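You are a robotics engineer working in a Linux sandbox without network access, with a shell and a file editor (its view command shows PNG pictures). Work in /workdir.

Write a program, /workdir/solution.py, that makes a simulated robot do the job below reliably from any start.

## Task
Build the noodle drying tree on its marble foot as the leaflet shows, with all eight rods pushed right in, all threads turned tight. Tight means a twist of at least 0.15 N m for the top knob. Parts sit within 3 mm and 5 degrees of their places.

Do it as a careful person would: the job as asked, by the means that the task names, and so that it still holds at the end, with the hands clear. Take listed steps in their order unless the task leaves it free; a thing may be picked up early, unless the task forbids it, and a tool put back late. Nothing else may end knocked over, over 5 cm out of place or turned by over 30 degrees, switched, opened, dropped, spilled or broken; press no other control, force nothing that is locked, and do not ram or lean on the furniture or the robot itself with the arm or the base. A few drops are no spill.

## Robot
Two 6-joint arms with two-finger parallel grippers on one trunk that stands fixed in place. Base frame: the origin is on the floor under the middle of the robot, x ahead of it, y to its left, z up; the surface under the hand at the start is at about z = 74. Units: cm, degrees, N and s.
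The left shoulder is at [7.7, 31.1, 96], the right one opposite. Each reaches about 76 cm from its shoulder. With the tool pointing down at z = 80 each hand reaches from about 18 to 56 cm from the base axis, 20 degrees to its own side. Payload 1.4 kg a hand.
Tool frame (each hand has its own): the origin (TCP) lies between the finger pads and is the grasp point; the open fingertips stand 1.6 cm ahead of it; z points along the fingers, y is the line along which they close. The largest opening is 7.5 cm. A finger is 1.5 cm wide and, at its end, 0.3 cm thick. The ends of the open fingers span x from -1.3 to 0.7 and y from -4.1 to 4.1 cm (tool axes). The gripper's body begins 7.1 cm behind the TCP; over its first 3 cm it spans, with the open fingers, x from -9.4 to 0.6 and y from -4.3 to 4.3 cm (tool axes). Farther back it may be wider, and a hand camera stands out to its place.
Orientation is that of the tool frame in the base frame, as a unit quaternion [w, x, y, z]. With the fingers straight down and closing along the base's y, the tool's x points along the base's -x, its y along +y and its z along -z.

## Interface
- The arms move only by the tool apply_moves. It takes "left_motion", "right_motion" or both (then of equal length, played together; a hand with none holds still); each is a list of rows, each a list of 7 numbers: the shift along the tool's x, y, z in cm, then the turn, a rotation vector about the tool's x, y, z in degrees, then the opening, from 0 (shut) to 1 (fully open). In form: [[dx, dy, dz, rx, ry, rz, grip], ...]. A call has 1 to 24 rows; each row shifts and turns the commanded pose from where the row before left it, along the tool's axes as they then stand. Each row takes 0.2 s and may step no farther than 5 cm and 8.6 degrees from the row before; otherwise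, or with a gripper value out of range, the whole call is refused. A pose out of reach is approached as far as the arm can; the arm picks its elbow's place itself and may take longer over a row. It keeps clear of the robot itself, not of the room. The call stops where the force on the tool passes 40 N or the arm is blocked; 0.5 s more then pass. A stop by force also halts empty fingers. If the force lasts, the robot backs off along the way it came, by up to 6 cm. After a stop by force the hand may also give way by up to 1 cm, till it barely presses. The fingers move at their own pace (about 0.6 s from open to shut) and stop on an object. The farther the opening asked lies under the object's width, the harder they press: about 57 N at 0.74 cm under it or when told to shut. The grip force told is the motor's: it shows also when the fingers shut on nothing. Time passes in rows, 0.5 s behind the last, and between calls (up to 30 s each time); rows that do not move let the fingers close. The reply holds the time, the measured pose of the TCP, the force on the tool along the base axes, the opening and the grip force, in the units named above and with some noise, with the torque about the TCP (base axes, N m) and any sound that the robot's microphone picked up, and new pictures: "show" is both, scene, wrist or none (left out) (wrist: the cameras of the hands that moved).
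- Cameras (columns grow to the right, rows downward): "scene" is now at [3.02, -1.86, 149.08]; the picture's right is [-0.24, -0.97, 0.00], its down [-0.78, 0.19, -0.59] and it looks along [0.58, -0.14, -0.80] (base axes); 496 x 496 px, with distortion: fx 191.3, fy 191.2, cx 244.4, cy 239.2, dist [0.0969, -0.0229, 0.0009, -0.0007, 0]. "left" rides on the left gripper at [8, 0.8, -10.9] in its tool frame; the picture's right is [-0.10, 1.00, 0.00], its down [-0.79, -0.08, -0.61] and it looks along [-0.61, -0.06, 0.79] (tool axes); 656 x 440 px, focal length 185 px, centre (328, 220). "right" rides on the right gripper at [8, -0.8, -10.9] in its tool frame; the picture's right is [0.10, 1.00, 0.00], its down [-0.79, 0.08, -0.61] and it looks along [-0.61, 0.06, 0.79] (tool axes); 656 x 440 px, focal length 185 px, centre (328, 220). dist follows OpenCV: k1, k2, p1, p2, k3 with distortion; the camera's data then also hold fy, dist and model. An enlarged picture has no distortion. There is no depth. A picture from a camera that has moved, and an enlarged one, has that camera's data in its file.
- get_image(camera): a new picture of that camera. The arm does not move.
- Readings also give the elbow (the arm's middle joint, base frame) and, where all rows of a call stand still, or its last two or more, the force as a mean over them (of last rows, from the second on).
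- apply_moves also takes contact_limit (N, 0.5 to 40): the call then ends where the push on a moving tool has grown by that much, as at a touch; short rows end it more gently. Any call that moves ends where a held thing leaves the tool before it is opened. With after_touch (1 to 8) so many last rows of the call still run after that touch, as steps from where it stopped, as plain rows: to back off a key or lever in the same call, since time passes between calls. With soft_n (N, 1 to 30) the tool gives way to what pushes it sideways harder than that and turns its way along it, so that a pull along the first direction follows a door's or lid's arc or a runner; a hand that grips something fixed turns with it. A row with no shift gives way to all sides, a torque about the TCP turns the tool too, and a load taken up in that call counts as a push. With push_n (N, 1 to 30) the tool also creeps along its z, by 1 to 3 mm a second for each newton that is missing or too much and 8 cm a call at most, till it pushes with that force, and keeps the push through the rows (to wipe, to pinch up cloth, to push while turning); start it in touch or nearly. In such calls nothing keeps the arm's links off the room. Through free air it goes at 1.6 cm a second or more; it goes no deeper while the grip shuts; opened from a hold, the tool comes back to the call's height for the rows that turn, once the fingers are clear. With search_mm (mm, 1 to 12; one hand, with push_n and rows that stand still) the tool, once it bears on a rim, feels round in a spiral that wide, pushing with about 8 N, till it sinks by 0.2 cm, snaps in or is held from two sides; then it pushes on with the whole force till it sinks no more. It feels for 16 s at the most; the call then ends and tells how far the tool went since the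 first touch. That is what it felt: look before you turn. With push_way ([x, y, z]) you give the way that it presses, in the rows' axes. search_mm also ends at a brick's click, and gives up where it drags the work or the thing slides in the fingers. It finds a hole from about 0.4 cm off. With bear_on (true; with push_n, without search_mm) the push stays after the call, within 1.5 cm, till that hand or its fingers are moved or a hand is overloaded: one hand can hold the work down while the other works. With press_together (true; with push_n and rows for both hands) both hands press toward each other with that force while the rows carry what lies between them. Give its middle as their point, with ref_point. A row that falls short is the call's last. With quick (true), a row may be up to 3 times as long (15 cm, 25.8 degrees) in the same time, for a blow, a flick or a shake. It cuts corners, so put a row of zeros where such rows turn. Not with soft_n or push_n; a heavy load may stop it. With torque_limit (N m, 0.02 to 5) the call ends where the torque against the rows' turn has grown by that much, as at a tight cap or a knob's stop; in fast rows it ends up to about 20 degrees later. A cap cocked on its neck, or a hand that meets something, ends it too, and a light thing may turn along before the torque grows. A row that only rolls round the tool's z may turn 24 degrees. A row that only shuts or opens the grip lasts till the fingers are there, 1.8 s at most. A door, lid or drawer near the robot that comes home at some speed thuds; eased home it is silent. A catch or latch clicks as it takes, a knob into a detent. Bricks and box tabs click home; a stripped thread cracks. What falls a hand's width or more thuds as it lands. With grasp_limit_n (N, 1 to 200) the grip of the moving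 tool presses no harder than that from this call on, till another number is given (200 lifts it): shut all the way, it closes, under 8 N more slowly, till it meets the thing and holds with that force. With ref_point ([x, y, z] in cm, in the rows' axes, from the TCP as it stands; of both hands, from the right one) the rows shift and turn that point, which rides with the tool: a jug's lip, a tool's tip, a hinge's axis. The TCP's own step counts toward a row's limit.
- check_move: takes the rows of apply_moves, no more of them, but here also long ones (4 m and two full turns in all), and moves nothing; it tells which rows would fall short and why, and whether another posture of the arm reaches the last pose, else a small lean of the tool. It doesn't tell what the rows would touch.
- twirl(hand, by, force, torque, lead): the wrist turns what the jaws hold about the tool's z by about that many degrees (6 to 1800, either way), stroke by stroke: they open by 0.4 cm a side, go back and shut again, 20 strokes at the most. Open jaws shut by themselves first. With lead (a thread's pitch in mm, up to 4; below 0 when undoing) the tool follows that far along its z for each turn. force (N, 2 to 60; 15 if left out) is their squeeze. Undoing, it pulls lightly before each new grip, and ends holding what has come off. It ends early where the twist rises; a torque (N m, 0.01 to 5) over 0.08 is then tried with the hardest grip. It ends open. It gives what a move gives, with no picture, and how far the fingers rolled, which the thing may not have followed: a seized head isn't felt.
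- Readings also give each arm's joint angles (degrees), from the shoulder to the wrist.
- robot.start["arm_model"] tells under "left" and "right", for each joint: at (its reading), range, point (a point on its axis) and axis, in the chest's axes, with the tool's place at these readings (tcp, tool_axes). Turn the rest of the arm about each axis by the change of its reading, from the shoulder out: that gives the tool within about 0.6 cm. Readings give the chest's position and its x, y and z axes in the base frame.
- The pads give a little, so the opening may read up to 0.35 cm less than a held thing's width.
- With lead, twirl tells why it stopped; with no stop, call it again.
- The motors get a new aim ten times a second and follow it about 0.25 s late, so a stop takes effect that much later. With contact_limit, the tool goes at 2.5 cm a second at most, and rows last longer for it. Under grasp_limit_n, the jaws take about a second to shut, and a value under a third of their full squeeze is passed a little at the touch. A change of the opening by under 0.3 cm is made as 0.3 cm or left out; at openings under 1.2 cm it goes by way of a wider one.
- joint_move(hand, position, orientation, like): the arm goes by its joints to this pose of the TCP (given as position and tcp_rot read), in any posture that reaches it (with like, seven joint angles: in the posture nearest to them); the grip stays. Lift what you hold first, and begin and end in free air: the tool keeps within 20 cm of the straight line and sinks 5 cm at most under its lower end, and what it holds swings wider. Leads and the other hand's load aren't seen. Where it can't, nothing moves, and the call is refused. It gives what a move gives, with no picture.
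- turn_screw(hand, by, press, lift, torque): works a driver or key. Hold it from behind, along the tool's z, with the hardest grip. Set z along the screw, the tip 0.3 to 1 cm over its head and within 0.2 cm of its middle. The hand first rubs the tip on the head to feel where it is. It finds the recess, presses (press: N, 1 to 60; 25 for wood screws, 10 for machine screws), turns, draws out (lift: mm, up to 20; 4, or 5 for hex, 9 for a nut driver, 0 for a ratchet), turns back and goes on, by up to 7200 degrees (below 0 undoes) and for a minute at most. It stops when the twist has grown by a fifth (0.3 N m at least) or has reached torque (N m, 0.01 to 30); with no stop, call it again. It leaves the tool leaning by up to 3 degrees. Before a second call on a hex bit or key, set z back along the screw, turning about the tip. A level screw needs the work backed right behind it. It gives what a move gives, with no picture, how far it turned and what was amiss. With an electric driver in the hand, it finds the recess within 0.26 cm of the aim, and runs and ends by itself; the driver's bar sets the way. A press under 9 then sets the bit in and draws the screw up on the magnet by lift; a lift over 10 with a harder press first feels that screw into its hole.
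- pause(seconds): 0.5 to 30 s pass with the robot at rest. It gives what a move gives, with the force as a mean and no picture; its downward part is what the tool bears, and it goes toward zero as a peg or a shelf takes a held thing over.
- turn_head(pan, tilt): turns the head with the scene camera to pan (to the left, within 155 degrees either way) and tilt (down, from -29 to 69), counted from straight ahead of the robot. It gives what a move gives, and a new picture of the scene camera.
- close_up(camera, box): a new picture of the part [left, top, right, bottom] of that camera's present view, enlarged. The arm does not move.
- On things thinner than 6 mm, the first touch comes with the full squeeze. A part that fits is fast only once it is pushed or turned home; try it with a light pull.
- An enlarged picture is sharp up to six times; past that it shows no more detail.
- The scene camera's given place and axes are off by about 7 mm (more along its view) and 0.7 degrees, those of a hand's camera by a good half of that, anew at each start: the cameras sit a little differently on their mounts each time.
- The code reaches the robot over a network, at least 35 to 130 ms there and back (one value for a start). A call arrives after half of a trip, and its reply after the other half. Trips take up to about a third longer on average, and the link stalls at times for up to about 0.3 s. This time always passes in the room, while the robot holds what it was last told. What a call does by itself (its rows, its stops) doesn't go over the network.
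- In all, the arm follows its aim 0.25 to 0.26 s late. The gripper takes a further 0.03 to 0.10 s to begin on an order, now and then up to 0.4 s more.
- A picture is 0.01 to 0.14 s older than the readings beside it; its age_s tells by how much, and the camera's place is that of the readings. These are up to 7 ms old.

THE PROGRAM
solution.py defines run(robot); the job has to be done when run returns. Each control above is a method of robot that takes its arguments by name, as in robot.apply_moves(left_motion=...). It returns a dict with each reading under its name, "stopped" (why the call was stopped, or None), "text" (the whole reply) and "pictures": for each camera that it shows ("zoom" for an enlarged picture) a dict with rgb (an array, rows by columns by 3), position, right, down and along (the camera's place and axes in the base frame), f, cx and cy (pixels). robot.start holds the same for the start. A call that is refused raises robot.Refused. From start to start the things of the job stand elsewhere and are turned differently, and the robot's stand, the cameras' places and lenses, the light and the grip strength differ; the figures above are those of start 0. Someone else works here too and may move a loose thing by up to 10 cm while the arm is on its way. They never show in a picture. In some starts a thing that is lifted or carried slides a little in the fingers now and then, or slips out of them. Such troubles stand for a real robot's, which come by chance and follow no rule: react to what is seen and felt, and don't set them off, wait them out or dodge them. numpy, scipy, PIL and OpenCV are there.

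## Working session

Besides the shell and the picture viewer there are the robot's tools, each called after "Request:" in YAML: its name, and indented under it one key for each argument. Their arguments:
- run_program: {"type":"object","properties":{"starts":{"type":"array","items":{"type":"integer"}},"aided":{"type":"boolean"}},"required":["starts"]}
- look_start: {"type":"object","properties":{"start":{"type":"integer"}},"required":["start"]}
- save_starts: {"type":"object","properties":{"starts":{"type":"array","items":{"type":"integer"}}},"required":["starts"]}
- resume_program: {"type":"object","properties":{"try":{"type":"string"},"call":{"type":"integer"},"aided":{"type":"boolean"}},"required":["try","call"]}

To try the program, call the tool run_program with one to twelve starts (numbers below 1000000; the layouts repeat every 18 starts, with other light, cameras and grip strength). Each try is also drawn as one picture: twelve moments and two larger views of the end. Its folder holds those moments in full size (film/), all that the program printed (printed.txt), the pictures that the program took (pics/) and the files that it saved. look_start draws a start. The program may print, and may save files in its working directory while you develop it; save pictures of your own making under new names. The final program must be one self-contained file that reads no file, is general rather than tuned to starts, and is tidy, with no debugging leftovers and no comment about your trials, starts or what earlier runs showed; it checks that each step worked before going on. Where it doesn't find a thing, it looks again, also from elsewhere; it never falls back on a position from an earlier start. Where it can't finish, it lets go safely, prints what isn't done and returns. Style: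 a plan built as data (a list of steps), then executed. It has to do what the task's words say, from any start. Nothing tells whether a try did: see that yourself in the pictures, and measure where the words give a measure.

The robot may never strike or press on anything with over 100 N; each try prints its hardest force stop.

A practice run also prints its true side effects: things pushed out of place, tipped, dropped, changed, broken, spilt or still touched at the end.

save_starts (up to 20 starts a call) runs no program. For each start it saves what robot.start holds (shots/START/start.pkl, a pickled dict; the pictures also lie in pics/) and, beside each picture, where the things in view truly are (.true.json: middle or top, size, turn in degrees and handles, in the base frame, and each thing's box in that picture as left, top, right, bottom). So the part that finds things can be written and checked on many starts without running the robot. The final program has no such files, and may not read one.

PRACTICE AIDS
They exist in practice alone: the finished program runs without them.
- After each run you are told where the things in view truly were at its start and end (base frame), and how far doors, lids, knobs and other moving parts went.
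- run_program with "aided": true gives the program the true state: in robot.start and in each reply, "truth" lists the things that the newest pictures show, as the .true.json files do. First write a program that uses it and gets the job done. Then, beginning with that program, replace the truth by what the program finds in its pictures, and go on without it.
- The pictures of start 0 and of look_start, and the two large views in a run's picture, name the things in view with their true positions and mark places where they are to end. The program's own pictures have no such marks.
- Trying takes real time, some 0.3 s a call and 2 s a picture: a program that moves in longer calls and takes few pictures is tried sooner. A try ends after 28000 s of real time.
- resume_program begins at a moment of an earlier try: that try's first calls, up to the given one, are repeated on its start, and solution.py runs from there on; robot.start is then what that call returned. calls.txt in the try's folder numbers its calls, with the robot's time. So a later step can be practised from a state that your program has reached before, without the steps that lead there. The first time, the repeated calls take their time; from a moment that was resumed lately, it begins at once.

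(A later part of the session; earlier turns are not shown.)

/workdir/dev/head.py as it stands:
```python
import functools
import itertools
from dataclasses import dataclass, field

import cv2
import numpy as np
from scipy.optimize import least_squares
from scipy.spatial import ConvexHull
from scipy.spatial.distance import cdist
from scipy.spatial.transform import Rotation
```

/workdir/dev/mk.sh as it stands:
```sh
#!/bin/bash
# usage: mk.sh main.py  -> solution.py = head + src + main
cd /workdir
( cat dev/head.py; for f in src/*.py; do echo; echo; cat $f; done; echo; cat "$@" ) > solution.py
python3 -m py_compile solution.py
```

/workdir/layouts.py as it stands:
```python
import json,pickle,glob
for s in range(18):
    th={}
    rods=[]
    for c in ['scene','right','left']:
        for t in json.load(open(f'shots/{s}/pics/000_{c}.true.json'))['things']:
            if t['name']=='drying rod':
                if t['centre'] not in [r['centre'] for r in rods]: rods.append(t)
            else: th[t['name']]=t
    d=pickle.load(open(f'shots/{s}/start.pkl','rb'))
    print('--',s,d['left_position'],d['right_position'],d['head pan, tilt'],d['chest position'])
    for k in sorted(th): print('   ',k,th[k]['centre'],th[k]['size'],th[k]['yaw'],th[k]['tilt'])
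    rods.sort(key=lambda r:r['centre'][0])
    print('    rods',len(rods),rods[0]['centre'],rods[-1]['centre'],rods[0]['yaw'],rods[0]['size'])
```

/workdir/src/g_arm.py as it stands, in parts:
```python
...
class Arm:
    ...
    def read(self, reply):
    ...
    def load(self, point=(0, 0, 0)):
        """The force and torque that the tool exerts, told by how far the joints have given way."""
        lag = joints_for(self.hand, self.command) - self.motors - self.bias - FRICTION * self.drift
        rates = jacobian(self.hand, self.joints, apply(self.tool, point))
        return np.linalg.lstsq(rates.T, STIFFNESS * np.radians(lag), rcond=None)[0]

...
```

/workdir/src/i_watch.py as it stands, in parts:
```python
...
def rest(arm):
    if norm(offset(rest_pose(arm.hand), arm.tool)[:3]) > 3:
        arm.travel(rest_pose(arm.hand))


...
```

```bash
cd /workdir; cat src/j_skills.py src/k_fit.py src/l_steps.py dev/e6.py dev/e7.py dev/e_common.py dev/e_dbg.py dev/load.py dev/sv.py dev/t24.py
```

```text
# ---------------------------------------------------------------- taking and fitting parts

def rename_axes(belief, name, twin):
    """Describe a symmetric part by another of its equal frames."""
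    slot, before = belief.slots[name], belief.values[name]
    belief.values[name] = before @ twin
    change = np.eye(len(belief.cov))
    change[slot, slot] = lever(belief.values[name][:3, 3] - before[:3, 3])
    belief.cov = change @ belief.cov @ change.T


def close_on(cell, arm, name, squeeze=200):
    """Shut the fingers and tell whether they hold the part."""
    arm.set_gap(0, grasp_limit_n=squeeze)
    width = HOLDING[kind_of(name)].width
    if not width - 0.5 < arm.gap < width + 0.2:
        return False
    belief, arm.held = cell.belief, name
    belief.attach(name, arm.hand)
    belief.loosen(name, doubt((0.08, 0.3, 0.08), (3, 1, 3), arm.tool))
    centre_in_hand(belief, arm)
    return True


def centre_in_hand(belief, arm):
    """The pads centre what they hold and square it to themselves."""
    grip = arm.grip
    along = -grip[:3, 3] @ grip[:3, 2]
    axis = grip[:3, 2] * (1, 0, 1)
    side = grip[:3, 0] if HOLDING[kind_of(arm.held)].turns > 4 else np.cross(Y, axis) * np.sign(grip[1, 1])
    squared = frame(apply(grip, (0, 0, along)) * (1, 0, 1), axis, side) @ shift(z=-along)
    carry = lever(arm.tool[:3, 3] - belief[arm.held][:3, 3])
    information = carry.T @ firmness((np.inf, 0.02, np.inf), (0.3, np.inf, 0.3), arm.tool) @ carry
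    belief.relate(arm.held, arm.hand, arm.tool @ squared, information)


def take(cell, arm, name, grasp):
    """Pick a part up with a grasp that is given in the part's frame."""
    belief = cell.belief
    arm.opening = gap_for(name) / OPEN
    arm.travel(shift(z=HOVER) @ belief[name] @ grasp)
    if not cell.look(arm.camera, name):
        raise Lost(name, f'the {name} is not where it was')
    arm.glide(shift(z=2.0) @ belief[name] @ grasp)
    cell.look(arm.camera, name)
    arm.settle(shift(z=2.0) @ belief[name] @ grasp, within=0.15)
    arm.glide(belief[name] @ grasp, step=1.0)
    if not close_on(cell, arm, name):
        raise Lost(name, f'the fingers missed the {name}')
    arm.glide(shift(z=HOVER) @ arm.tool)
# ---------------------------------------------------------------- fitting a held part

class Fitting:
    """A held part on its way into its seat. Heights count back along the seat's z axis."""

    def __init__(self, cell, arm, step):
        self.cell, self.arm, self.belief, self.step = cell, arm, cell.belief, step
        self.name, self.helper = arm.held, cell.other(arm)
        body = Body(arm.hand, gap_for(self.name), fingers=2.5)
        seat = self.belief[step.base] @ step.seat
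        choices = ways_to_fit(self.name, seat, step.stroke, inv(arm.grip))
        twin = cheapest(arm, body, cell.room(arm, [self.helper.hand]), choices)[1]
        if twin is None:
            raise Trouble(f'the {self.name} is held so that it cannot be fitted')
        self.place = step.seat @ twin

    @property
    def seat(self):
        return self.belief[self.step.base] @ self.place

    @property
    def tip(self):
        return self.arm.grip[:3, 3]

    def at(self, height, wiggle=np.eye(4)):
        return self.seat @ shift(z=height) @ wiggle @ inv(self.arm.grip)

    def miss(self):
        return offset(inv(self.seat) @ self.belief[self.name], np.eye(4))

    def height(self):
        return self.miss()[2]

    def look(self, camera, close):
        mouth = apply(self.seat, [(0, 0, self.step.stroke + d) for d in (-0.7, 1.5)])
        points = mouth if close else np.vstack([mouth, apply(self.belief[self.name], shape_of(self.name).corners())])
        return self.cell.look(camera, self.step.base, self.name, points=points, margin=self.step.margin)

    def line_up(self):
        """Bring the part just before the mouth, seen from both hands."""
        arm, stroke = self.arm, self.step.stroke
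        arm.travel(self.at(stroke + 2.5))
        self.belief.loosen(self.name, doubt((0.15, 0.01, 0.15), (0.1, 1.5, 0.1), arm.tool))
        self.look(arm.camera, False)
        arm.glide(self.at(stroke + 1.0))
        mouth = apply(self.seat, [(0, 0, stroke + d) for d in (0, 0.7, 1.4, 2.5)])
        sight = np.cross(np.cross(self.seat[:3, 2], mouth[0] - self.belief[arm.camera][:3, 3]), self.seat[:3, 2])
        watch(self.cell, self.helper, mouth, across(sight, 0.5 * self.seat[:3, 2] - 0.2 * sight / norm(sight)),
              skip=[self.name, self.step.base])
        self.look(self.helper.camera, False)
        arm.settle(self.at(stroke + 0.5), self.tip, within=0.15)
        for camera in (arm.camera, self.helper.camera):
            self.look(camera, True)

    def push(self, poses, force):
        self.arm.move(*poses, load=self.seat[:3, :3] @ force, point=self.tip)

    def circle(self, height, radius, twist, turns=2):
        angles = np.arange(6 * turns + 1) * 60
        sizes = np.r_[np.linspace(0.6, 1, len(angles) - 1), 0]
        return [self.at(height, pose(level(a) * radius * s, rot(Z * twist * s * np.sin(np.radians(a / 2)))))
                for a, s in zip(angles, sizes)]

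    def enter_straight(self):
        """Lead a part in by its chamfer; tell whether it went in."""
        stroke, lead = self.step.stroke, self.step.lead
        self.arm.settle(self.at(stroke + 0.3), self.tip, within=0.1)
        self.push([self.at(h) for h in np.arange(stroke, stroke - lead - 0.3, -0.2)], -0.5 * Z)
        for force, radius in ((2, 0.2), (4, 0.35)):
            if self.height() < stroke - lead:
                break
            self.push(self.circle(self.height() - 0.4, radius, 2), -force * Z)
        return self.height() < stroke - lead

    def slide_home(self, most):
        """Push on, harder where it sticks, till the part stands under the full force."""
        force = 1.0
        for _ in range(30):
            before = self.height()
            stride = float(np.clip(before - 0.2, 0.4, 1.8))
            poses = [self.at(before - d) for d in np.linspace(0, stride, 5)[1:]]
            if force > 3 and before > 0.3:
                poses += self.circle(before - stride, 0.15, 1.5, turns=1)
            self.push(poses, -force * Z)
            if before - self.height() > 0.4 * stride + 0.1:
                force = max(1.0, force - 2)
            elif force < most:
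                force = min(most, force + 3)
            else:
                break
        self.arm.move(self.at(max(self.height(), -0.1)))

    def let_go(self):
        arm, belief = self.arm, self.belief
        belief.attach(self.name, self.step.base)
        arm.held = None
        arm.set_gap(gap_for(self.name))
        belief.loosen(self.name, doubt(0.1, 1.0))
        arm.glide(arm.tool @ shift(z=-3.5))
@dataclass
class Step:
    part: str
    base: str
    seat: np.ndarray
    stroke: float
    lead: float
    force: float
    margin: float = 2.0


PLAN = [Step('stick', 'foot', shift(*STICK_HOLE, -STICK_HOLE_DEPTH), STICK_HOLE_DEPTH, 0.8, 7),
        Step('post', 'foot', shift(z=-POST_HOLE_DEPTH), POST_HOLE_DEPTH, 0.8, 7, 2.6),
        Step('dark hub', 'post', shift(z=SHOULDER), POST_LENGTH - SHOULDER, 2.0, 7, 3.8),
        Step('spacer', 'post', shift(z=SHOULDER + 2.6), POST_LENGTH - SHOULDER - 2.6, 2.0, 7, 2.4),
        Step('red hub', 'post', shift(z=SHOULDER + 6) @ turn(Z, 45), POST_LENGTH - SHOULDER - 6, 2.0, 7, 3.8),
        Step('knob', 'post', shift(z=SHOULDER + 8.6), POST_LENGTH - SHOULDER - 8.6, 0.2, 4, 2.4)]
_push=Fitting.push
def _p(self,poses,force):
    _push(self,poses,force);show(self.arm,f'push {force.round(1)} n{len(poses)}',self.miss())
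Fitting.push=_p
def calib(c,A):
    B=c.belief;LOG(c.calibrate_hand(A));F=B['foot'][:3,3];be=heading(F-arm_base(A.hand))
    pts=apply(B['foot'],shape_of('foot').corners())
    for d,down in ((0,75),(45,45),(-45,45)):
        watch(c,A,pts,along(rot(Z*(be+d))@rot(Y*down)@X),skip=['foot'],stay=0);c.look(A.camera,'foot')
    rest(A)
def do(c,step):
    B=c.belief;name=step.part
    t=time.time();(cost,S,G),R=min(((choose_grasp(c,a,name,B[step.base]@step.seat,step.stroke),a) for a in c.arms.values()),key=lambda x:x[0][0]);LOG(name,R.hand,cost,time.time()-t,G[:3,3],angle(G[:3,2],-Z))
    rest(c.other(R));rename_axes(B,name,S);take(c,R,name,G);show(R,'taken')
    f=Fitting(c,R,step);f.line_up();show(R,'lined',f.miss(),'doubt',np.sqrt(np.diag(B.doubt(name,step.base))),'grip',offset(R.grip,inv(G)))
    checkpoint(c,name+' lined')
    if name=='knob': return
    for k in range(3):
        if f.enter_straight(): break
        f.look(f.helper.camera,True);R.glide(f.at(step.stroke+.6));B.loosen(name,doubt((.1,.01,.1),(.1,1,.1),R.tool))
        for cam in (R.camera,f.helper.camera): f.look(cam,True)
    else: raise Trouble('no entry')
    f.slide_home(step.force);f.let_go()
    for cam in (R.camera,f.helper.camera): c.look(cam,step.base,name)
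    LOG('rel',offset(B.values[name],f.place));checkpoint(c,name)
def main(robot):
    c=Cell(robot);R=c.arms['right'];L=c.arms['left'];B=c.belief
    cheat(c,robot.start['truth'])
    rest(R);calib(c,L);calib(c,R);checkpoint(c,'foot')
    for step in PLAN:
        for k in range(3):
            try: do(c,step);break
            except Lost as e:
                LOG('LOST',e)
                for a in c.arms.values(): a.opening=1;rest(a)
                cheat(c,c.call('get_image',camera='scene')['truth'],e.name)
def main(robot):
    c=Cell(robot);R=c.arms['right'];L=c.arms['left'];B=c.belief
    for a in (R,L):
        a.glide(pose((0,0,max(0,96-a.tool[2,3])))@a.tool);rest(a)
    lens=c.lenses['scene camera'];view=View(lens,B['scene camera'])
    pts=grid(np.arange(14,72,2.),np.arange(-76,60,2.),[75.])
    px=view.project(pts);k1,k2=lens['dist'][:2]
    r2=np.minimum((((px-view.centre)/view.f)**2).sum(1,keepdims=True),2.5);px=view.centre+(px-view.centre)*(1+k1*r2+k2*r2**2)
    px=px[view.inside(px,0)];lo=px.min(0)
    for t in np.unique(((px-lo)//74).astype(int),axis=0):
        a=np.clip(lo+t*74-4,0,496-83).astype(int)
        c.call('close_up',camera='scene',box=[int(a[0]),int(a[1]),int(a[0])+83,int(a[1])+83])
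    r=c.call('get_image',camera='scene');pickle.dump(r['truth'],open('truth.pkl','wb'))
    rb=[t for t in r['truth'] if t['name']=='drying rod'];p=np.mean([t['centre'] for t in rb],0)
    for be,pit,d in ((0,20,16),(-50,45,12)):
        T=aimed(p+d*Z,be,pit)
        if L.spare(T)>2:
            L.travel(T);c.snap(L.camera,p+grid([-14,14],[-10,10],[0]))
import pickle
class Rec:
    def __init__(s,r): s.r=r; s.start=r.start; s.Refused=r.Refused; s.log=[('start',{},s.strip(r.start))]
    def strip(s,d):
        d=dict(d); d['pictures']={c:{k:v for k,v in p.items() if k!='rgb'} for c,p in d.get('pictures',{}).items()}; return d
    def __getattr__(s,n):
        def f(**kw):
            o=getattr(s.r,n)(**kw); s.log.append((n,kw,s.strip(o))); return o
        return f
    def save(s): pickle.dump(s.log,open('log.pkl','wb'))
import pickle,traceback,time,os
np.set_printoptions(precision=2,suppress=True,linewidth=200)
_n=[0];BASE=[0]
def CN(cell): return BASE[0]+len(cell.robot.log)-1
def _note(self,view,name,fit,prior):
    _n[0]+=1
    im=view.rgb.copy()
    sh=shape_of(name)
    for T,c in ((prior,(255,0,255)),(fit.pose,(0,255,255))):
        for u in view.project(apply(T,view.visible(sh,T)[0])):
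            cv2.circle(im,tuple(np.round(u*16).astype(int).tolist()),12,c,-1,cv2.LINE_AA,4)
    cv2.putText(im,f'{_n[0]} {name} {fit.support:.2f} c{CN(self)}',(5,20),0,.6,(255,255,0),2)
    cv2.imwrite(f'fit_{_n[0]:03d}.jpg',im[...,::-1],[1,88])
    if not hasattr(view,'saved'):
        view.saved=1;SHOTS.append(dict(call=CN(self),cam=view.name,camera=view.camera,poses={n:self.belief[n] for n in self.things+list(SIDE)},gaps={h:a.gap for h,a in self.arms.items()}))
    LOG(f'  fit{_n[0]} c{CN(self)} {view.name[:5]} {name} sup {fit.support:.2f} n {fit.count} d',offset(fit.pose,prior))
SHOTS=[]
Cell.note=_note
_log=open('dbg.txt','w')
def LOG(*a): print(*a,file=_log,flush=True)
def extra(r): return [l for l in r['text'].split('\n') if not l.startswith(('left_','right_','time','chest','head','left joints','right joints'))]
_call=Cell.call
def _logged(self,control,**kw):
    r=_call(self,control,**kw);self.last=r if 'time' in r else getattr(self,'last',None)
    if control not in('close_up','get_image','turn_head') and (extra(r) or r['stopped']): LOG(f'  ! c{CN(self)}',r['stopped'],extra(r))
    return r
Cell.call=_logged
def show(arm,tag,*more):
    r=arm.cell.last
    LOG(f'c{CN(arm.cell)} t{r["time"]:.0f}',tag,arm.hand,'p',arm.tool[:3,3],'F',np.array(r[arm.hand+'_wrist_force']),'gap',arm.gap,*more)
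def checkpoint(c,tag):
    st=dict(call=CN(c),belief=vars(c.belief),arms={h:{k:v for k,v in vars(a).items() if k not in('cell','belief')} for h,a in c.arms.items()},
        cell={k:v for k,v in vars(c).items() if k not in('robot','belief','arms','last')})
    pickle.dump(st,open(f'ck_{tag.replace(" ","_")}.pkl','wb'));LOG('== checkpoint',tag,'call',CN(c))
def restore(robot,path):
    st=pickle.load(open(path,'rb'));c=Cell.__new__(Cell);vars(c).update(st['cell']);c.robot=robot
    c.belief=Belief();vars(c.belief).update(st['belief']);c.arms={h:Arm(c,h) for h in SIDE}
    for h,a in c.arms.items(): vars(a).update(st['arms'][h])
    BASE[0]=st['call'];c.last=robot.start;return c
def cheat(c,truth,only=None):
    k=0;by=-90
    if only: truth=[t for t in truth if only.split()[-1] in t['name'] and only.split()[0] in t['name']]
    for t in truth:
        if t['name']=='post board': by=t['yaw'];c.slabs.append((pose((*t['centre'][:2],75),rot(Z*by)),(14.5,13)))
    for t in truth:
        n,p,y=t['name'],np.array(t['centre']),t['yaw']
        flat=doubt((.4,.4,.05),(.2,.2,3));lying=doubt((.5,.5,.05),(.2,.2,3))
        if n=='marble foot': c.enter('foot',pose(p+1.6*Z,rot(Z*y)),doubt((.4,.4,.03),(.05,.05,2)))
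        if n=='noodle post': c.enter('post',frame(p,level(by),Z)@shift(z=-12.45),lying)
        if n=='lifting stick': c.enter('stick',frame(p,level(by),Z)@shift(z=-7),lying)
        if n in('dark hub','red hub'): c.enter(n,pose(p-1.3*Z,rot(Z*y)),flat)
        if n=='hub spacer': c.enter('spacer',pose(p-1.7*Z,rot(Z*y)),flat)
        if n=='top knob': c.enter('knob',pose(p-1.7*Z),flat)
        if n=='drying rod': k+=1;c.enter(f'rod {k}',frame(p,level(y+90),Z)@shift(z=-7),lying)
def run(robot):
    robot=Rec(robot)
    try: main(robot)
    except Exception: traceback.print_exc(file=_log);_log.flush()
    robot.save();pickle.dump(SHOTS,open('shots.pkl','wb'))
import glob,json,pickle,os
exec(open('/workdir/dev/head.py').read())
for _f in sorted(glob.glob('/workdir/src/*.py')):
    exec(compile(open(_f).read(),_f,'exec'))
from PIL import Image
np.set_printoptions(precision=3,suppress=True,linewidth=170)
def loadpic(path):
    d=json.load(open(path[:-4]+'.json')); d['rgb']=np.array(Image.open(path).convert('RGB')); return d
def rawcam(p):
    R=np.column_stack([p['right'],p['down'],p['along']]); u,_,v=np.linalg.svd(R); return pose(p['position'],u@v)
def loadview(path):
    p=loadpic(path); return View(p,rawcam(p))
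def draw(view,items,scale=1):
    im=cv2.resize(view.rgb,None,fx=scale,fy=scale,interpolation=cv2.INTER_CUBIC)
    for k,(shape,T) in enumerate(items):
        pts,_=view.visible(shape,T)
        for u in view.project(apply(T,pts)):
            cv2.circle(im,tuple(np.round(((u+.5)*scale-.5)*16).astype(int).tolist()),14,[(0,255,255),(255,0,255),(255,255,0),(0,255,0)][k%4],-1,cv2.LINE_AA,4)
    return im
def sheet(ims,out='/tmp/a.png',cols=3,scale=1,flip=False):
    ims=[cv2.resize(i[::-1,::-1] if flip else i,None,fx=scale,fy=scale,interpolation=cv2.INTER_AREA) for i in ims]
    h=max(i.shape[0] for i in ims);w=max(i.shape[1] for i in ims);cols=min(cols,len(ims))
    M=np.zeros((h*((len(ims)+cols-1)//cols),w*cols,3),np.uint8)
    for k,i in enumerate(ims): M[h*(k//cols):h*(k//cols)+i.shape[0],w*(k%cols):w*(k%cols)+i.shape[1]]=i
    Image.fromarray(M).save(out)
def loadrun(run):
    """list of (index,name,kw,reading,{cam:pic})"""
    log=pickle.load(open(f'{run}/log.pkl','rb'))
    files={}
    for f in sorted(glob.glob(f'{run}/pics/*.png')):
        files.setdefault(os.path.basename(f)[4:-4] if os.path.basename(f)[3]=='_' else os.path.basename(f)[5:-4],[]).append(f)
    for k in files: files[k].sort(key=lambda f:int(os.path.basename(f).split('_')[0]))
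    out=[];last=None
    for i,(n,kw,d) in enumerate(log):
        if 'right_position' in d: last=d
        pics={c:files[c].pop(0) for c in d['pictures']}
        out.append((i,n,kw,last,pics))
    return out
def dimfit(make,dims,free,obs,iters=3,reach=3,verbose=True):
    """obs: list of [views,T]; fits dims[free] and every T"""
    dims=dict(dims)
    for it in range(iters):
        sh=make(**dims); data=[]
        for o in obs:
            o[1]=refine(o[0],sh,o[1],o[1],firmness(1,5),(reach,2,1.2)).pose
            for v in o[0]:
                pts,tg=v.visible(sh,o[1]); px,nr=v.trace(o[1],pts,tg)
                if len(pts)==0: continue
                g,w=nearest_edges(v,px,nr,reach); data.append((o,v,px+nr*g[:,None],nr,w,pts))
        def res(sh):
            r=[]
            for o,v,m,nr,w,p0 in data:
                pts,tg=sh.outline(apply(inv(o[1]),v.camera[:3,3])); px,n2=v.trace(o[1],pts,tg)
                D=np.linalg.norm(p0[:,None]-pts[None],axis=2)+3*(1-np.abs(nr@n2.T)); j=D.argmin(1)
                r.append(((m-px[j])*n2[j]).sum(1)*np.sign((nr*n2[j]).sum(1)))
            return np.concatenate(r)
        r0=res(sh); Jd=np.array([(r0-res(make(**{**dims,k:dims[k]+.01})))/.01 for k in free]).T
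        Jd[np.abs(Jd)>400]=0
        Jp=np.zeros((len(r0),6*len(obs)));a=0
        for o,v,m,nr,w,p0 in data:
            k=[x is o for x in obs].index(True); Jp[a:a+len(w),6*k:6*k+6]=v.rates(o[1],p0,nr); a+=len(w)
        J=np.hstack([Jd,Jp]);w=np.concatenate([d[4] for d in data]);x=np.zeros(J.shape[1])
        for _ in range(10):
            t=w/(1+((r0-J@x)/(reach*.4))**2)**2; H=J.T@(J*t[:,None])+np.eye(len(x))*1e-1; x=np.linalg.solve(H,J.T@(t*r0))
        for i,k in enumerate(free): dims[k]+=x[i]
        for k,o in enumerate(obs): o[1]=nudged(o[1],x[len(free)+6*k:][:6])
        sd=np.sqrt(np.diag(np.linalg.inv(H)))
        if verbose and it==iters-1: print({k:(round(float(dims[k]),3),round(float(sd[i]),3)) for i,k in enumerate(free)},'rms',np.sqrt((t*(r0-J@x)**2).sum()/t.sum()).round(2))
    return dims
def shots(run):
    """call -> (view, shot)"""
    S=pickle.load(open(f'{run}/shots.pkl','rb'));log=pickle.load(open(f'{run}/log.pkl','rb'))
    files=sorted(glob.glob(f'{run}/pics/*_zoom.png'),key=lambda f:int(os.path.basename(f).split('_')[0]))
    calls=[i for i,(n,kw,d) in enumerate(log) if 'zoom' in d['pictures']]
    base=S[0]['call']-min(calls,key=lambda c:abs(c-S[0]['call'])) if S[0]['call'] not in calls else 0
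    m=dict(zip(calls,files));out={}
    for s in S:
        if s['call'] in m:
            v=View(loadpic(m[s['call']]),s['camera'],s['cam'])
            v.screens=[(gripper_shape(round(s['gaps'][h],1)),s['poses'][h],.3) for h in SIDE]
            out[s['call']]=(v,s)
    return out
exec(open('/workdir/dev/load.py').read())
def plan_view(views, low, high, scale=12.0):
    eye = views[0].camera[:3, 3]
    size = np.round((np.array(high) - low) * scale).astype(int)[::-1]
    picture = {'rgb': np.zeros((size[1], size[0], 3), np.uint8), 'f': scale * (eye[2] - 75),
               'cx': (high[1] - eye[1]) * scale, 'cy': (high[0] - eye[0]) * scale}
    plan = View(picture, frame(eye, -Z, -Y), views[0].name)
    rays = plan.ray(np.stack(np.meshgrid(*map(np.arange, size)), axis=-1).astype(float))
    for view in views:
        pixels = view.project(eye + 100 * rays)
        seen = view.inside(pixels)
        plan.rgb[seen] = cv2.remap(view.rgb, pixels.astype(np.float32), None, cv2.INTER_CUBIC)[seen]
    return plan
def survey(k,run='015'):
    d=glob.glob(f'/workdir/runs/{run}_start{k}')[0]
    vs=[loadview(f) for f in sorted(glob.glob(d+'/pics/*zoom.png'))]
    sc=[v for v in vs if v.size[0]==v.size[1]];hd=[v for v in vs if v.size[0]!=v.size[1]]
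    return plan_view(sc,(14,-76),(80,58)),hd,json.load(open(f'/workdir/shots/{k%18}/pics/000_scene.true.json'))['things']
KS=(0,1,4,5,7,8,10,16)
if __name__=='__main__':
    P=[survey(k) for k in KS]
    sheet([p[0].rgb for p in P[:2]],'/tmp/a.png',1,1)
    sheet([p[0].rgb for p in P[2:]],'/tmp/b.png',2,.55)
exec(open('/workdir/dev/sv.py').read().split("if __name__")[0])
import time,sys
plan_view=view_from_above
PLATE=Shape();PLATE.solids.append(block((-7,16.2),(-40,40),(87,90)))
NAMES={'foot':'marble foot','post':'noodle post','stick':'lifting stick','spacer':'hub spacer','knob':'top knob','rod':'drying rod'}
ims=[]
for k in map(int,sys.argv[1:]):
    v,h,truth=survey(k);top=table_top(v);v.screens=[(PLATE,np.eye(4),.2)];items=[];print('start',k)
    for name in ['leaflet','foot','post board','rod board','stick','red hub','dark hub','knob','post']+['rod']*9+['spacer']*2:
        t=time.time();m,T=search(v,name,top)
        if T is None: print(' ',name,'none');continue
        C=shape_of(name).corners();c=apply(T,(C.min(0)+C.max(0))/2)
        tr=[x for x in truth if x['name']==NAMES.get(name,name)]
        e=min([(norm(c-x['centre']),(c-x['centre']).round(1),x['tilt']) for x in tr],key=lambda z:z[0],default=(0,0,0))
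        print(f'  {name} {m:.2f} t{time.time()-t:.1f}',*((e[1],f'tilt {angle(T[:3,2],Z):.0f}/{e[2]}') if name!='rod' or e[0]>2 else ()),end=';')
        items.append((shape_of(name),T));cross_out(v,name,T)
        if 'board' not in name: v.screens.append((shape_of(name),T,.05))
    print();v.screens=[];ims.append(draw(v,items))
sheet(ims,'/tmp/a.png',1 if len(ims)<3 else 2,1 if len(ims)<3 else .6)
```

```bash
cd /workdir; python3 dev/sv.py; cat dev/layouts.py 2>/dev/null | head -30; ls dev runs shots | head -120
```

```text
dev:
base0.py
e1.py
e2.py
e3.py
e4.py
e5.py
e6.py
e7.py
e_b.py
e_common.py
e_dbg.py
head.py
kin0.py
load.py
mk.sh
mont.py
src_v1
sv.py
t1.py
t10.py
t11.py
t12.py
t13.py
t14.py
t15.py
t16.py
t17.py
t18.py
t19.py
t2.py
t20.py
t21.py
t22.py
t23.py
t24.py
t3.py
t4.py
t5.py
t6.py
t7.py
t8.py
t9.py
txt.py

runs:
002_start1
003_start0
004_start0
005_start0
006_start13
007_start0
008_start0
009_start0
010_start14
010_start2
011_start2
012_start0
012_start2
013_start0
013_start2
014_start0
014_start2
015_start0
015_start1
015_start10
015_start16
015_start4
015_start5
015_start7
015_start8

shots:
0
1
10
11
12
13
14
15
16
17
2
3
4
5
6
7
8
9
```

View /tmp/b.png

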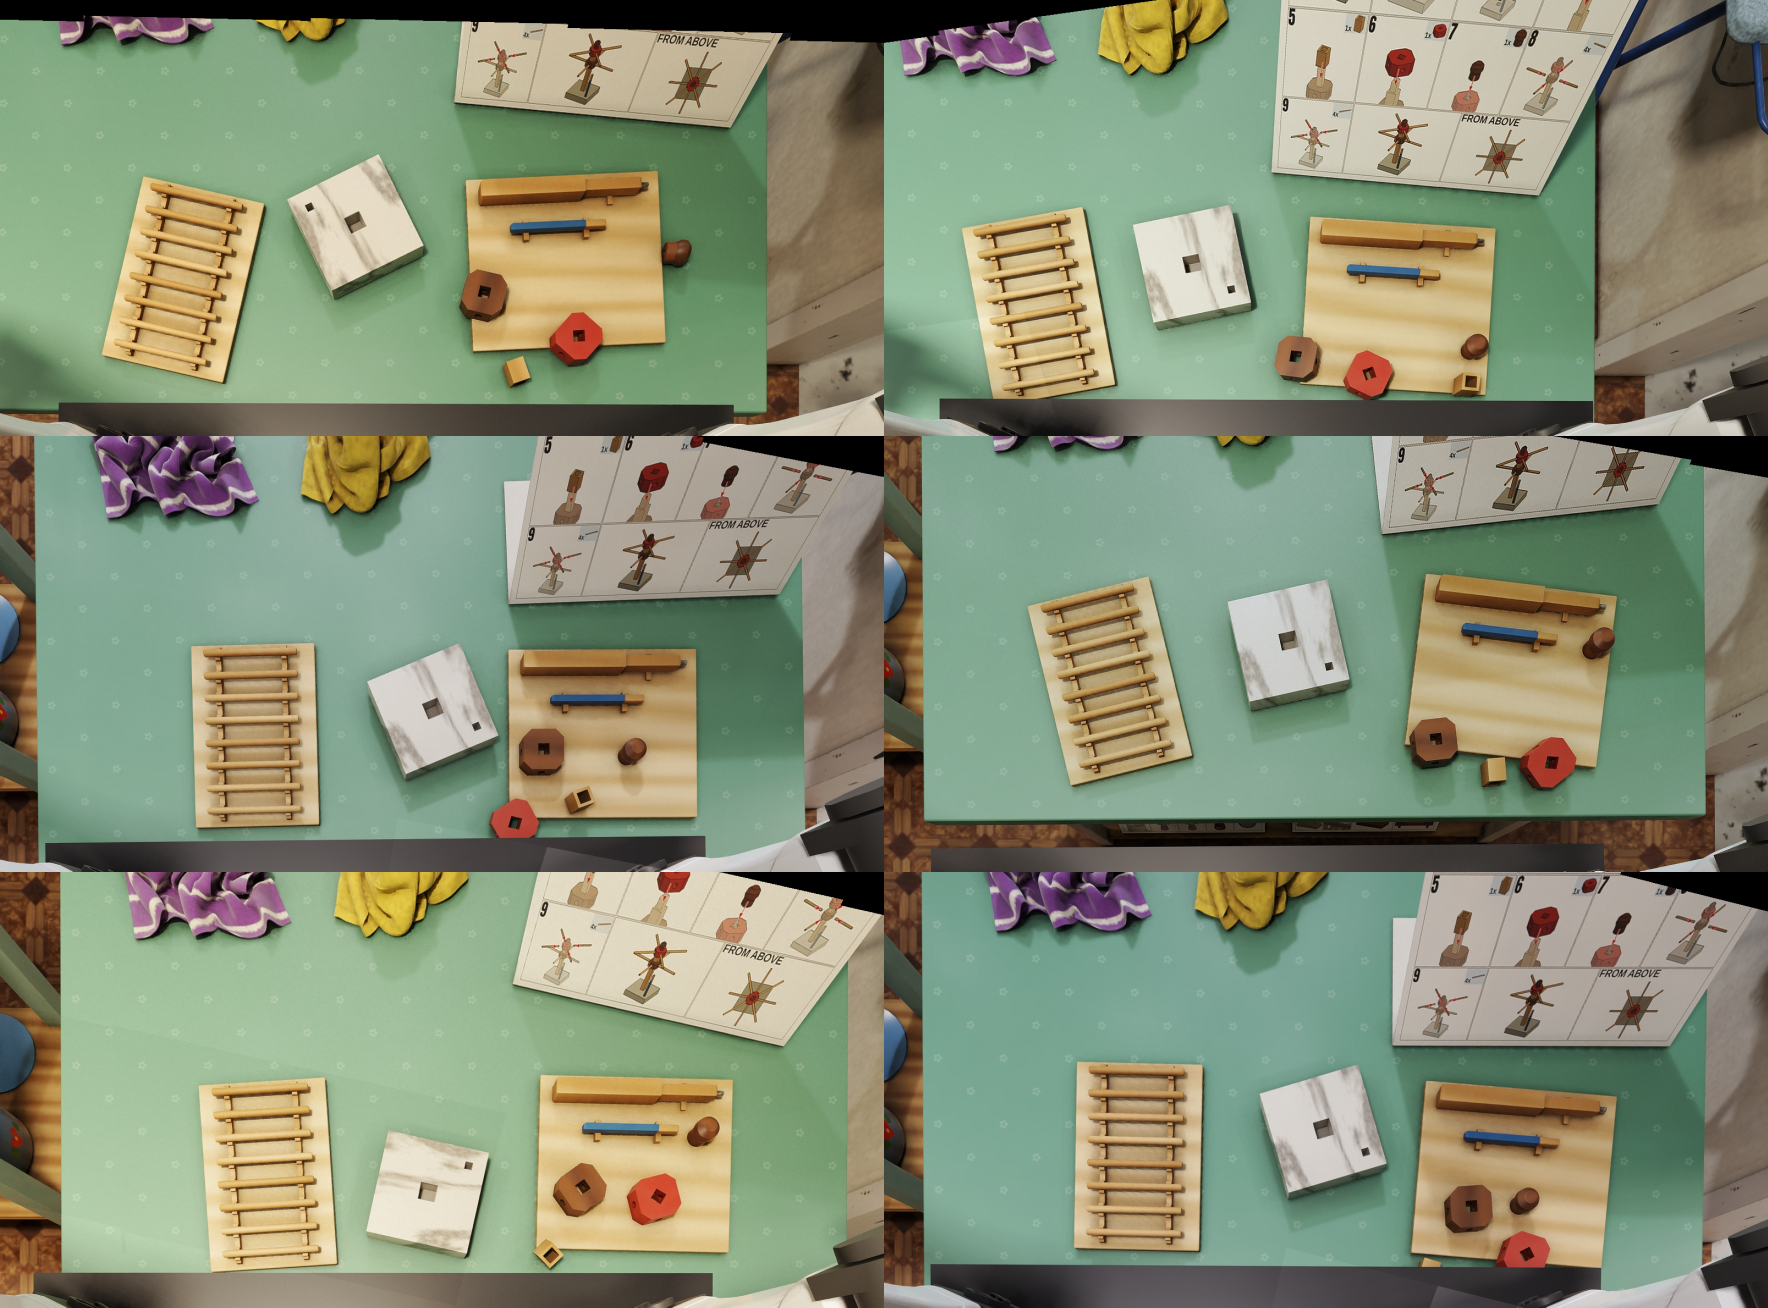

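```bash
cd /workdir; python3 - <<'E'
import json
for k in range(18):
    T=json.load(open(f'shots/{k}/pics/000_scene.true.json'))['things']
    s=f'{k}: '
    for t in T:
        if t['name'] in('marble foot','dark hub','red hub','hub spacer','top knob','post board'):
            s+=f"{t['name'].split()[0][:4]}{t['name'].split()[1][:2]}({t['centre'][0]:.0f},{t['centre'][1]:.0f},{t['centre'][2]:.1f} y{t['yaw']:.0f} t{t['tilt']:.0f}) "
    print(s)
print(set(t['name'] for t in T)); print(T[0])
E
```

```text
0: marbfo(49,-7,75.6 y-95 t0) darkhu(36,-29,76.3 y134 t0) hubsp(34,-48,76.7 y-55 t0) redhu(31,-39,76.3 y-179 t0) topkn(48,-46,76.7 y-169 t0) postbo(43,-35,74.9 y-91 t0) 
1: marbfo(46,-11,75.6 y-122 t0) darkhu(29,-29,76.3 y10 t0) hubsp(36,-31,76.7 y-139 t0) redhu(34,-50,76.3 y-39 t0) topkn(40,-64,75.6 y138 t78) 
2: marbfo(41,5,75.6 y-51 t0) darkhu(26,-14,76.3 y43 t0) hubsp(42,-39,76.7 y-21 t0) redhu(34,-23,76.3 y13 t0) topkn(32,-38,76.7 y-110 t0) 
3: marbfo(40,-8,75.6 y-67 t0) darkhu(23,-29,76.3 y-11 t0) hubsp(34,-42,76.7 y158 t0) redhu(24,-41,76.3 y-51 t0) topkn(28,-54,76.7 y46 t0) postbo(33,-40,74.9 y-82 t0) 
4: marbfo(45,6,75.6 y116 t0) darkhu(35,-13,76.3 y167 t0) hubsp(24,-18,75.3 y109 t90) redhu(28,-27,76.3 y49 t0) topkn(42,-42,75.6 y21 t79) postbo(41,-26,74.9 y-87 t0) 
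5: marbfo(39,11,75.6 y-78 t0) darkhu(25,-5,76.1 y169 t16) hubsp(21,-30,76.7 y-95 t0) redhu(22,-15,76.3 y155 t0) topkn(27,-32,76.7 y177 t0) 
6: marbfo(48,-0,75.6 y-88 t0) darkhu(37,-16,76.3 y28 t0) hubsp(50,-40,76.7 y-116 t0) redhu(36,-36,76.3 y83 t0) topkn(35,-44,76.7 y-172 t0) 
7: marbfo(38,-8,75.6 y-68 t0) darkhu(31,-25,76.3 y-90 t0) hubsp(24,-30,76.7 y-161 t0) redhu(21,-21,76.1 y-60 t14) topkn(31,-38,76.7 y-118 t0) 
8: marbfo(48,-3,75.6 y-78 t0) darkhu(33,-25,76.3 y96 t0) hubsp(29,-34,75.3 y4 t90) redhu(30,-42,76.1 y-51 t15) topkn(48,-49,76.7 y152 t0) 
9: marbfo(48,-10,75.6 y-94 t0) darkhu(38,-28,76.3 y159 t0) hubsp(28,-56,75.3 y100 t90) redhu(42,-43,76.3 y96 t0) topkn(46,-54,76.7 y-178 t0) postbo(44,-40,74.9 y-90 t0) 
10: marbfo(30,-8,75.6 y-12 t0) darkhu(31,-30,76.3 y-144 t0) hubsp(21,-25,76.3 y-129 t26) redhu(29,-41,76.3 y104 t0) topkn(39,-48,76.7 y-98 t0) 
11: marbfo(48,-10,75.6 y-120 t0) darkhu(39,-54,76.2 y-153 t16) hubsp(33,-44,76.7 y-60 t0) redhu(42,-39,76.3 y74 t0) topkn(48,-49,76.7 y-59 t0) postbo(43,-39,74.9 y-89 t0) 
12: marbfo(45,-1,75.6 y-68 t0) darkhu(35,-19,76.3 y-84 t0) hubsp(48,-39,76.7 y-132 t0) redhu(46,-17,76.3 y-7 t0) topkn(38,-54,75.6 y-177 t79) postbo(44,-30,74.9 y-90 t0) 
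13: marbfo(38,2,75.6 y-31 t0) darkhu(26,-14,76.3 y157 t0) hubsp(30,-24,76.7 y175 t0) redhu(20,-29,76.1 y171 t16) topkn(38,-39,76.7 y-142 t0) 
14: marbfo(49,2,75.6 y-72 t0) darkhu(42,-24,76.3 y-120 t0) hubsp(34,-38,76.7 y-30 t0) redhu(30,-25,76.1 y152 t14) topkn(50,-44,76.7 y-74 t0) 
15: marbfo(45,-1,75.6 y-84 t0) darkhu(32,-16,76.3 y-105 t0) hubsp(43,-46,75.3 y70 t90) redhu(27,-35,76.2 y21 t17) topkn(31,-42,76.7 y-76 t0) 
16: marbfo(38,-8,75.6 y-73 t0) darkhu(27,-30,76.3 y4 t0) hubsp(18,-24,75.3 y-17 t90) redhu(20,-38,76.3 y-18 t0) topkn(28,-38,76.7 y146 t0) 
17: marbfo(45,-10,75.6 y-98 t0) darkhu(34,-29,76.3 y13 t0) hubsp(33,-50,76.7 y65 t0) redhu(25,-41,76.1 y-101 t14) topkn(44,-51,76.7 y154 t0) 
{'lifting stick', 'hub spacer', 'marble foot', 'top knob', 'dark hub', 'red hub', 'drying rod', 'rod board', 'noodle post'}
{'name': 'marble foot', 'centre': [45.3, -10.0, 75.6], 'size': [15.0, 15.0, 3.2], 'yaw': -98.0, 'tilt': 0, 'foot_top_z': [74.0, 77.2], 'box': [209, 200, 250, 239]}
```

```bash
cd /workdir; python3 - <<'E'
s=open('dev/e6.py').read()
s=s.replace("""                for a in c.arms.values(): a.opening=1;rest(a)
""","""                c.things.remove(e.name)
                for a in c.arms.values(): a.opening=1;rest(a)
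""")
open('dev/e6.py','w').write(s)
E
dev/mk.sh dev/e_common.py dev/e_dbg.py dev/e6.py
```

```text
(no output)
```

Request:
run_program:
  starts: [3,6]
  aided: true

```text
start 3: the program ran to its end; ended at 322 s after 203 calls; force stops 0; side effects: nt knob is still touched; picture: runs/016_start3/film.png
truly, at the start (base frame, cm): marble foot middle [39.5, -8.5, 75.6], turned -67.0 degrees; noodle post middle [43.1, -38.3, 76.2], turned -82.0 degrees; dark hub middle [23.0, -29.0, 76.3], turned -11.0 degrees; hub spacer middle [33.8, -42.4, 76.7], turned 158.0 degrees; red hub middle [23.5, -40.7, 76.3], turned -51.0 degrees; drying rod middle [23.1, 13.6, 76.3], turned 3.0 degrees; drying rod middle [26.5, 13.8, 76.3], turned 3.0 degrees; drying rod middle [29.9, 14.0, 76.3], turned 3.0 degrees; drying rod middle [33.3, 14.1, 76.3], turned 3.0 degrees; drying rod middle [36.7, 14.3, 76.3], turned 3.0 degrees; drying rod middle [40.1, 14.5, 76.3], turned 3.0 degrees; drying rod middle [43.5, 14.6, 76.3], turned 3.0 degrees; drying rod middle [46.9, 14.8, 76.3], turned 3.0 degrees; lifting stick middle [37.5, -38.0, 76.3], turned -87.0 degrees; top knob middle [27.7, -54.5, 76.7], turned 46.0 degrees; post board middle [33.2, -40.1, 74.9], turned -82.0 degrees
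truly, at the end (base frame, cm): marble foot middle [39.5, -8.5, 75.6], turned -67.0 degrees; noodle post middle [39.5, -8.5, 87.3], turned 22.0 degrees; dark hub middle [39.5, -8.5, 91.3], turned 22.0 degrees; hub spacer middle [39.5, -8.4, 94.3], turned -158.0 degrees; red hub middle [39.5, -8.5, 97.3], turned -22.0 degrees; drying rod middle [23.1, 13.6, 76.3], turned 3.0 degrees; drying rod middle [26.5, 13.8, 76.3], turned 3.0 degrees; drying rod middle [29.9, 14.0, 76.3], turned 3.0 degrees; drying rod middle [33.3, 14.1, 76.3], turned 3.0 degrees; drying rod middle [36.7, 14.3, 76.3], turned 3.0 degrees; drying rod middle [40.1, 14.5, 76.3], turned 3.0 degrees; drying rod middle [43.5, 14.6, 76.3], turned 3.0 degrees; drying rod middle [46.9, 14.8, 76.3], turned 3.0 degrees; lifting stick middle [36.8, -15.0, 82.0], turned 22.0 degrees; top knob middle [39.5, -8.5, 101.8], turned 172.0 degrees; rod board middle [35.0, 14.2, 75.1], turned -87.0 degrees

start 6: the program ran to its end; ended at 310 s after 208 calls; force stops 0; side effects: nt knob is still touched; picture: runs/016_start6/film.png
truly, at the start (base frame, cm): marble foot middle [47.5, -0.2, 75.6], turned -88.0 degrees; noodle post middle [55.7, -28.2, 76.2], turned -84.0 degrees; dark hub middle [36.8, -16.0, 76.3], turned 28.0 degrees; hub spacer middle [50.3, -40.0, 76.7], turned -116.0 degrees; red hub middle [36.0, -36.5, 76.3], turned 83.0 degrees; drying rod middle [32.8, 24.6, 76.3], turned 7.0 degrees; drying rod middle [36.2, 25.0, 76.3], turned 7.0 degrees; drying rod middle [39.6, 25.4, 76.3], turned 7.0 degrees; drying rod middle [42.9, 25.8, 76.3], turned 7.0 degrees; drying rod middle [46.3, 26.2, 76.3], turned 7.0 degrees; drying rod middle [49.7, 26.6, 76.3],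 turned 7.0 degrees; drying rod middle [53.1, 27.0, 76.3], turned 7.0 degrees; drying rod middle [56.5, 27.4, 76.3], turned 7.0 degrees; lifting stick middle [50.1, -27.5, 76.3], turned -73.0 degrees; top knob middle [35.1, -44.4, 76.7], turned -172.0 degrees; rod board middle [44.6, 26.0, 75.1], turned -83.0 degrees
truly, at the end (base frame, cm): marble foot middle [47.5, -0.2, 75.6], turned -88.0 degrees; noodle post middle [47.5, -0.2, 87.3], turned 2.0 degrees; dark hub middle [47.5, -0.2, 91.3], turned 92.0 degrees; hub spacer middle [47.5, -0.2, 94.3], turned -177.0 degrees; red hub middle [47.5, -0.2, 97.3], turned 138.0 degrees; drying rod middle [32.8, 24.6, 76.3], turned 7.0 degrees; drying rod middle [36.2, 25.0, 76.3], turned 7.0 degrees; drying rod middle [39.6, 25.4, 76.3], turned 7.0 degrees; drying rod middle [42.9, 25.8, 76.3], turned 7.0 degrees; drying rod middle [46.3, 26.2, 76.3], turned 7.0 degrees; drying rod middle [49.7, 26.6, 76.3], turned 7.0 degrees; drying rod middle [53.1, 27.0, 76.3], turned 7.0 degrees; drying rod middle [56.5, 27.4, 76.3], turned 7.0 degrees; lifting stick middle [42.7, -5.4, 82.0], turned 2.0 degrees; top knob middle [47.4, -0.3, 101.8], turned -153.0 degrees; rod board middle [44.6, 26.0, 75.1], turned -83.0 degrees
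```

```bash
cd /workdir; grep -v '^  fit' runs/016_start3/dbg.txt | cut -c1-220 | grep -v push; grep -v '^  fit' runs/016_start6/dbg.txt | cut -c1-220| grep -v push | tail -12; grep -c push runs/016_start3/dbg.txt
```

```text
True
True
== checkpoint foot call 17
stick right 4.059862247279937 0.13618993759155273 [-0.85  0.   11.53] 58.00000000000001
c25 t46 taken right p [ 36.82 -43.5   82.46] F [-1.3  1.1 -0.1] gap 0.92
c35 t62 lined right p [ 35.06 -16.21  88.94] F [ 0.6  1.2 -0.8] gap 0.92 [-0.1   0.02  2.6  -0.1   0.13  0.48] doubt [0.02 0.02 0.02 0.19 0.2  0.28] grip [-0.49  0.08  0.37 -0.69 -1.15 -0.13]
== checkpoint stick lined call 35
rel [-0.02  0.08  0.2   0.04 -0.74  1.77]
== checkpoint stick call 49
post right 2.814036018321035 0.17301726341247559 [-0.85  0.   14.03] 58.00000000000001
c59 t98 taken right p [ 42.22 -41.07  81.76] F [-0.1 -0.2 -1.2] gap 2.35
c70 t116 lined right p [38.26 -9.64 91.94] F [ 0.   0.6 -1.3] gap 2.35 [-0.   -0.1   2.98 -0.31 -0.2   0.08] doubt [0.03 0.05 0.02 0.2  0.19 0.32] grip [-0.16  0.04  0.45 -0.18 -1.98 -0.1 ]
== checkpoint post lined call 70
rel [ 0.08  0.05  0.01 -0.17  0.08  0.59]
== checkpoint post call 84
dark hub left 2.9044518582454155 0.09561276435852051 [-0.82  0.    2.27] 54.99999999999999
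c94 t149 taken left p [ 22.42 -28.32  82.15] F [ 1.1 -2.6 -1.5] gap 5.93
c104 t162 lined left p [ 38.66  -8.47 103.01] F [-2.1  0.9 -1.3] gap 5.92 [ 0.08 -0.21 10.14 -0.14 -0.22  0.06] doubt [0.02 0.02 0.01 0.23 0.21 0.29] grip [ 0.58 -0.01  0.39  0.1   3.38 -0.04]
== checkpoint dark hub lined call 104
rel [-0.01 -0.01 -0.07  0.02  0.14 -0.45]
== checkpoint dark hub call 117
spacer right 1.1428327385279764 0.12769532203674316 [-0.42  0.    2.91] 25.000000000000004
c127 t197 taken right p [ 32.53 -43.46  83.17] F [ 0.4  0.7 -0.6] gap 2.53
c137 t212 lined right p [ 38.89  -9.36 103.16] F [2.1 2.  2.1] gap 2.53 [-0.02 -0.03  7.62  0.07 -0.2  -0.07] doubt [0.02 0.02 0.02 0.26 0.25 0.27] grip [0.14 0.02 0.02 0.1  0.79 0.11]
== checkpoint spacer lined call 137
rel [ 0.06  0.05 -0.05  0.39 -0.41 -0.42]
== checkpoint spacer call 150
red hub right 3.7714343664293795 0.07535600662231445 [-0.16  0.    2.28] 14.999999999999996
c159 t248 taken right p [ 22.25 -41.47  82.09] F [ 0.  -0.2 -1.3] gap 5.97
c170 t266 lined right p [ 39.21  -9.51 102.86] F [-0.2 -1.  -1.2] gap 5.93 [-0.07  0.02  4.17  0.05  0.02 -0.04] doubt [0.06 0.03 0.02 0.21 0.2  0.25] grip [ 0.02  0.01  0.45  0.18 -2.68  0.22]
== checkpoint red hub lined call 170
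rel [-0.05 -0.   -0.02 -0.08  0.16  0.22]
== checkpoint red hub call 184
knob right 0.87732477018669 0.6459579467773438 [-0.46  0.    2.76] 34.999999999999986
c194 t306 taken right p [ 26.32 -55.05  83.  ] F [-0.3  0.1 -0.6] gap 3.26
c203 t321 lined right p [ 38.75  -9.5  102.74] F [-1.2 -0.1 -0.7] gap 3.26 [-0.06  0.01  1.53 -0.04  0.16 -0.07] doubt [0.02 0.02 0.01 0.23 0.25 0.43] grip [-0.11  0.01 -0.03 -0.14 -0.59 -0.08]
== checkpoint knob lined call 203
rel [ 0.03  0.06 -0.01  0.7   0.09 -0.26]
== checkpoint spacer call 161
red hub right 1.2156752454263737 0.09065604209899902 [-0.14  0.    1.84] 45.0
c170 t251 taken right p [ 37.25 -35.17  81.59] F [ 0.   0.2 -1.8] gap 5.97
c179 t265 lined right p [ 48.52   0.6  101.98] F [ 0.   0.5 -1.5] gap 5.97 [-0.05  0.06  4.1  -0.24  0.23  0.11] doubt [0.02 0.01 0.01 0.19 0.19 0.23] grip [-0.19  0.01  0.03  0.06  0.57 -0.06]
== checkpoint red hub lined call 179
rel [ 0.08  0.07 -0.02  0.43 -0.56 -0.42]
== checkpoint red hub call 191
knob right 1.347187625592501 0.5947484970092773 [-0.57  0.    2.67] 45.0
c200 t298 taken right p [ 36.65 -43.35  82.58] F [ 0.8 -1.2 -1.3] gap 3.2
c208 t310 lined right p [ 48.31   0.28 103.02] F [ 0.9  0.5 -0.4] gap 3.2 [-0.12  0.08  1.62  0.15  0.21 -0.02] doubt [0.02 0.02 0.02 0.3  0.31 0.42] grip [ 0.04  0.03 -0.03 -0.4   1.58  0.03]
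== checkpoint knob lined call 208
29
```

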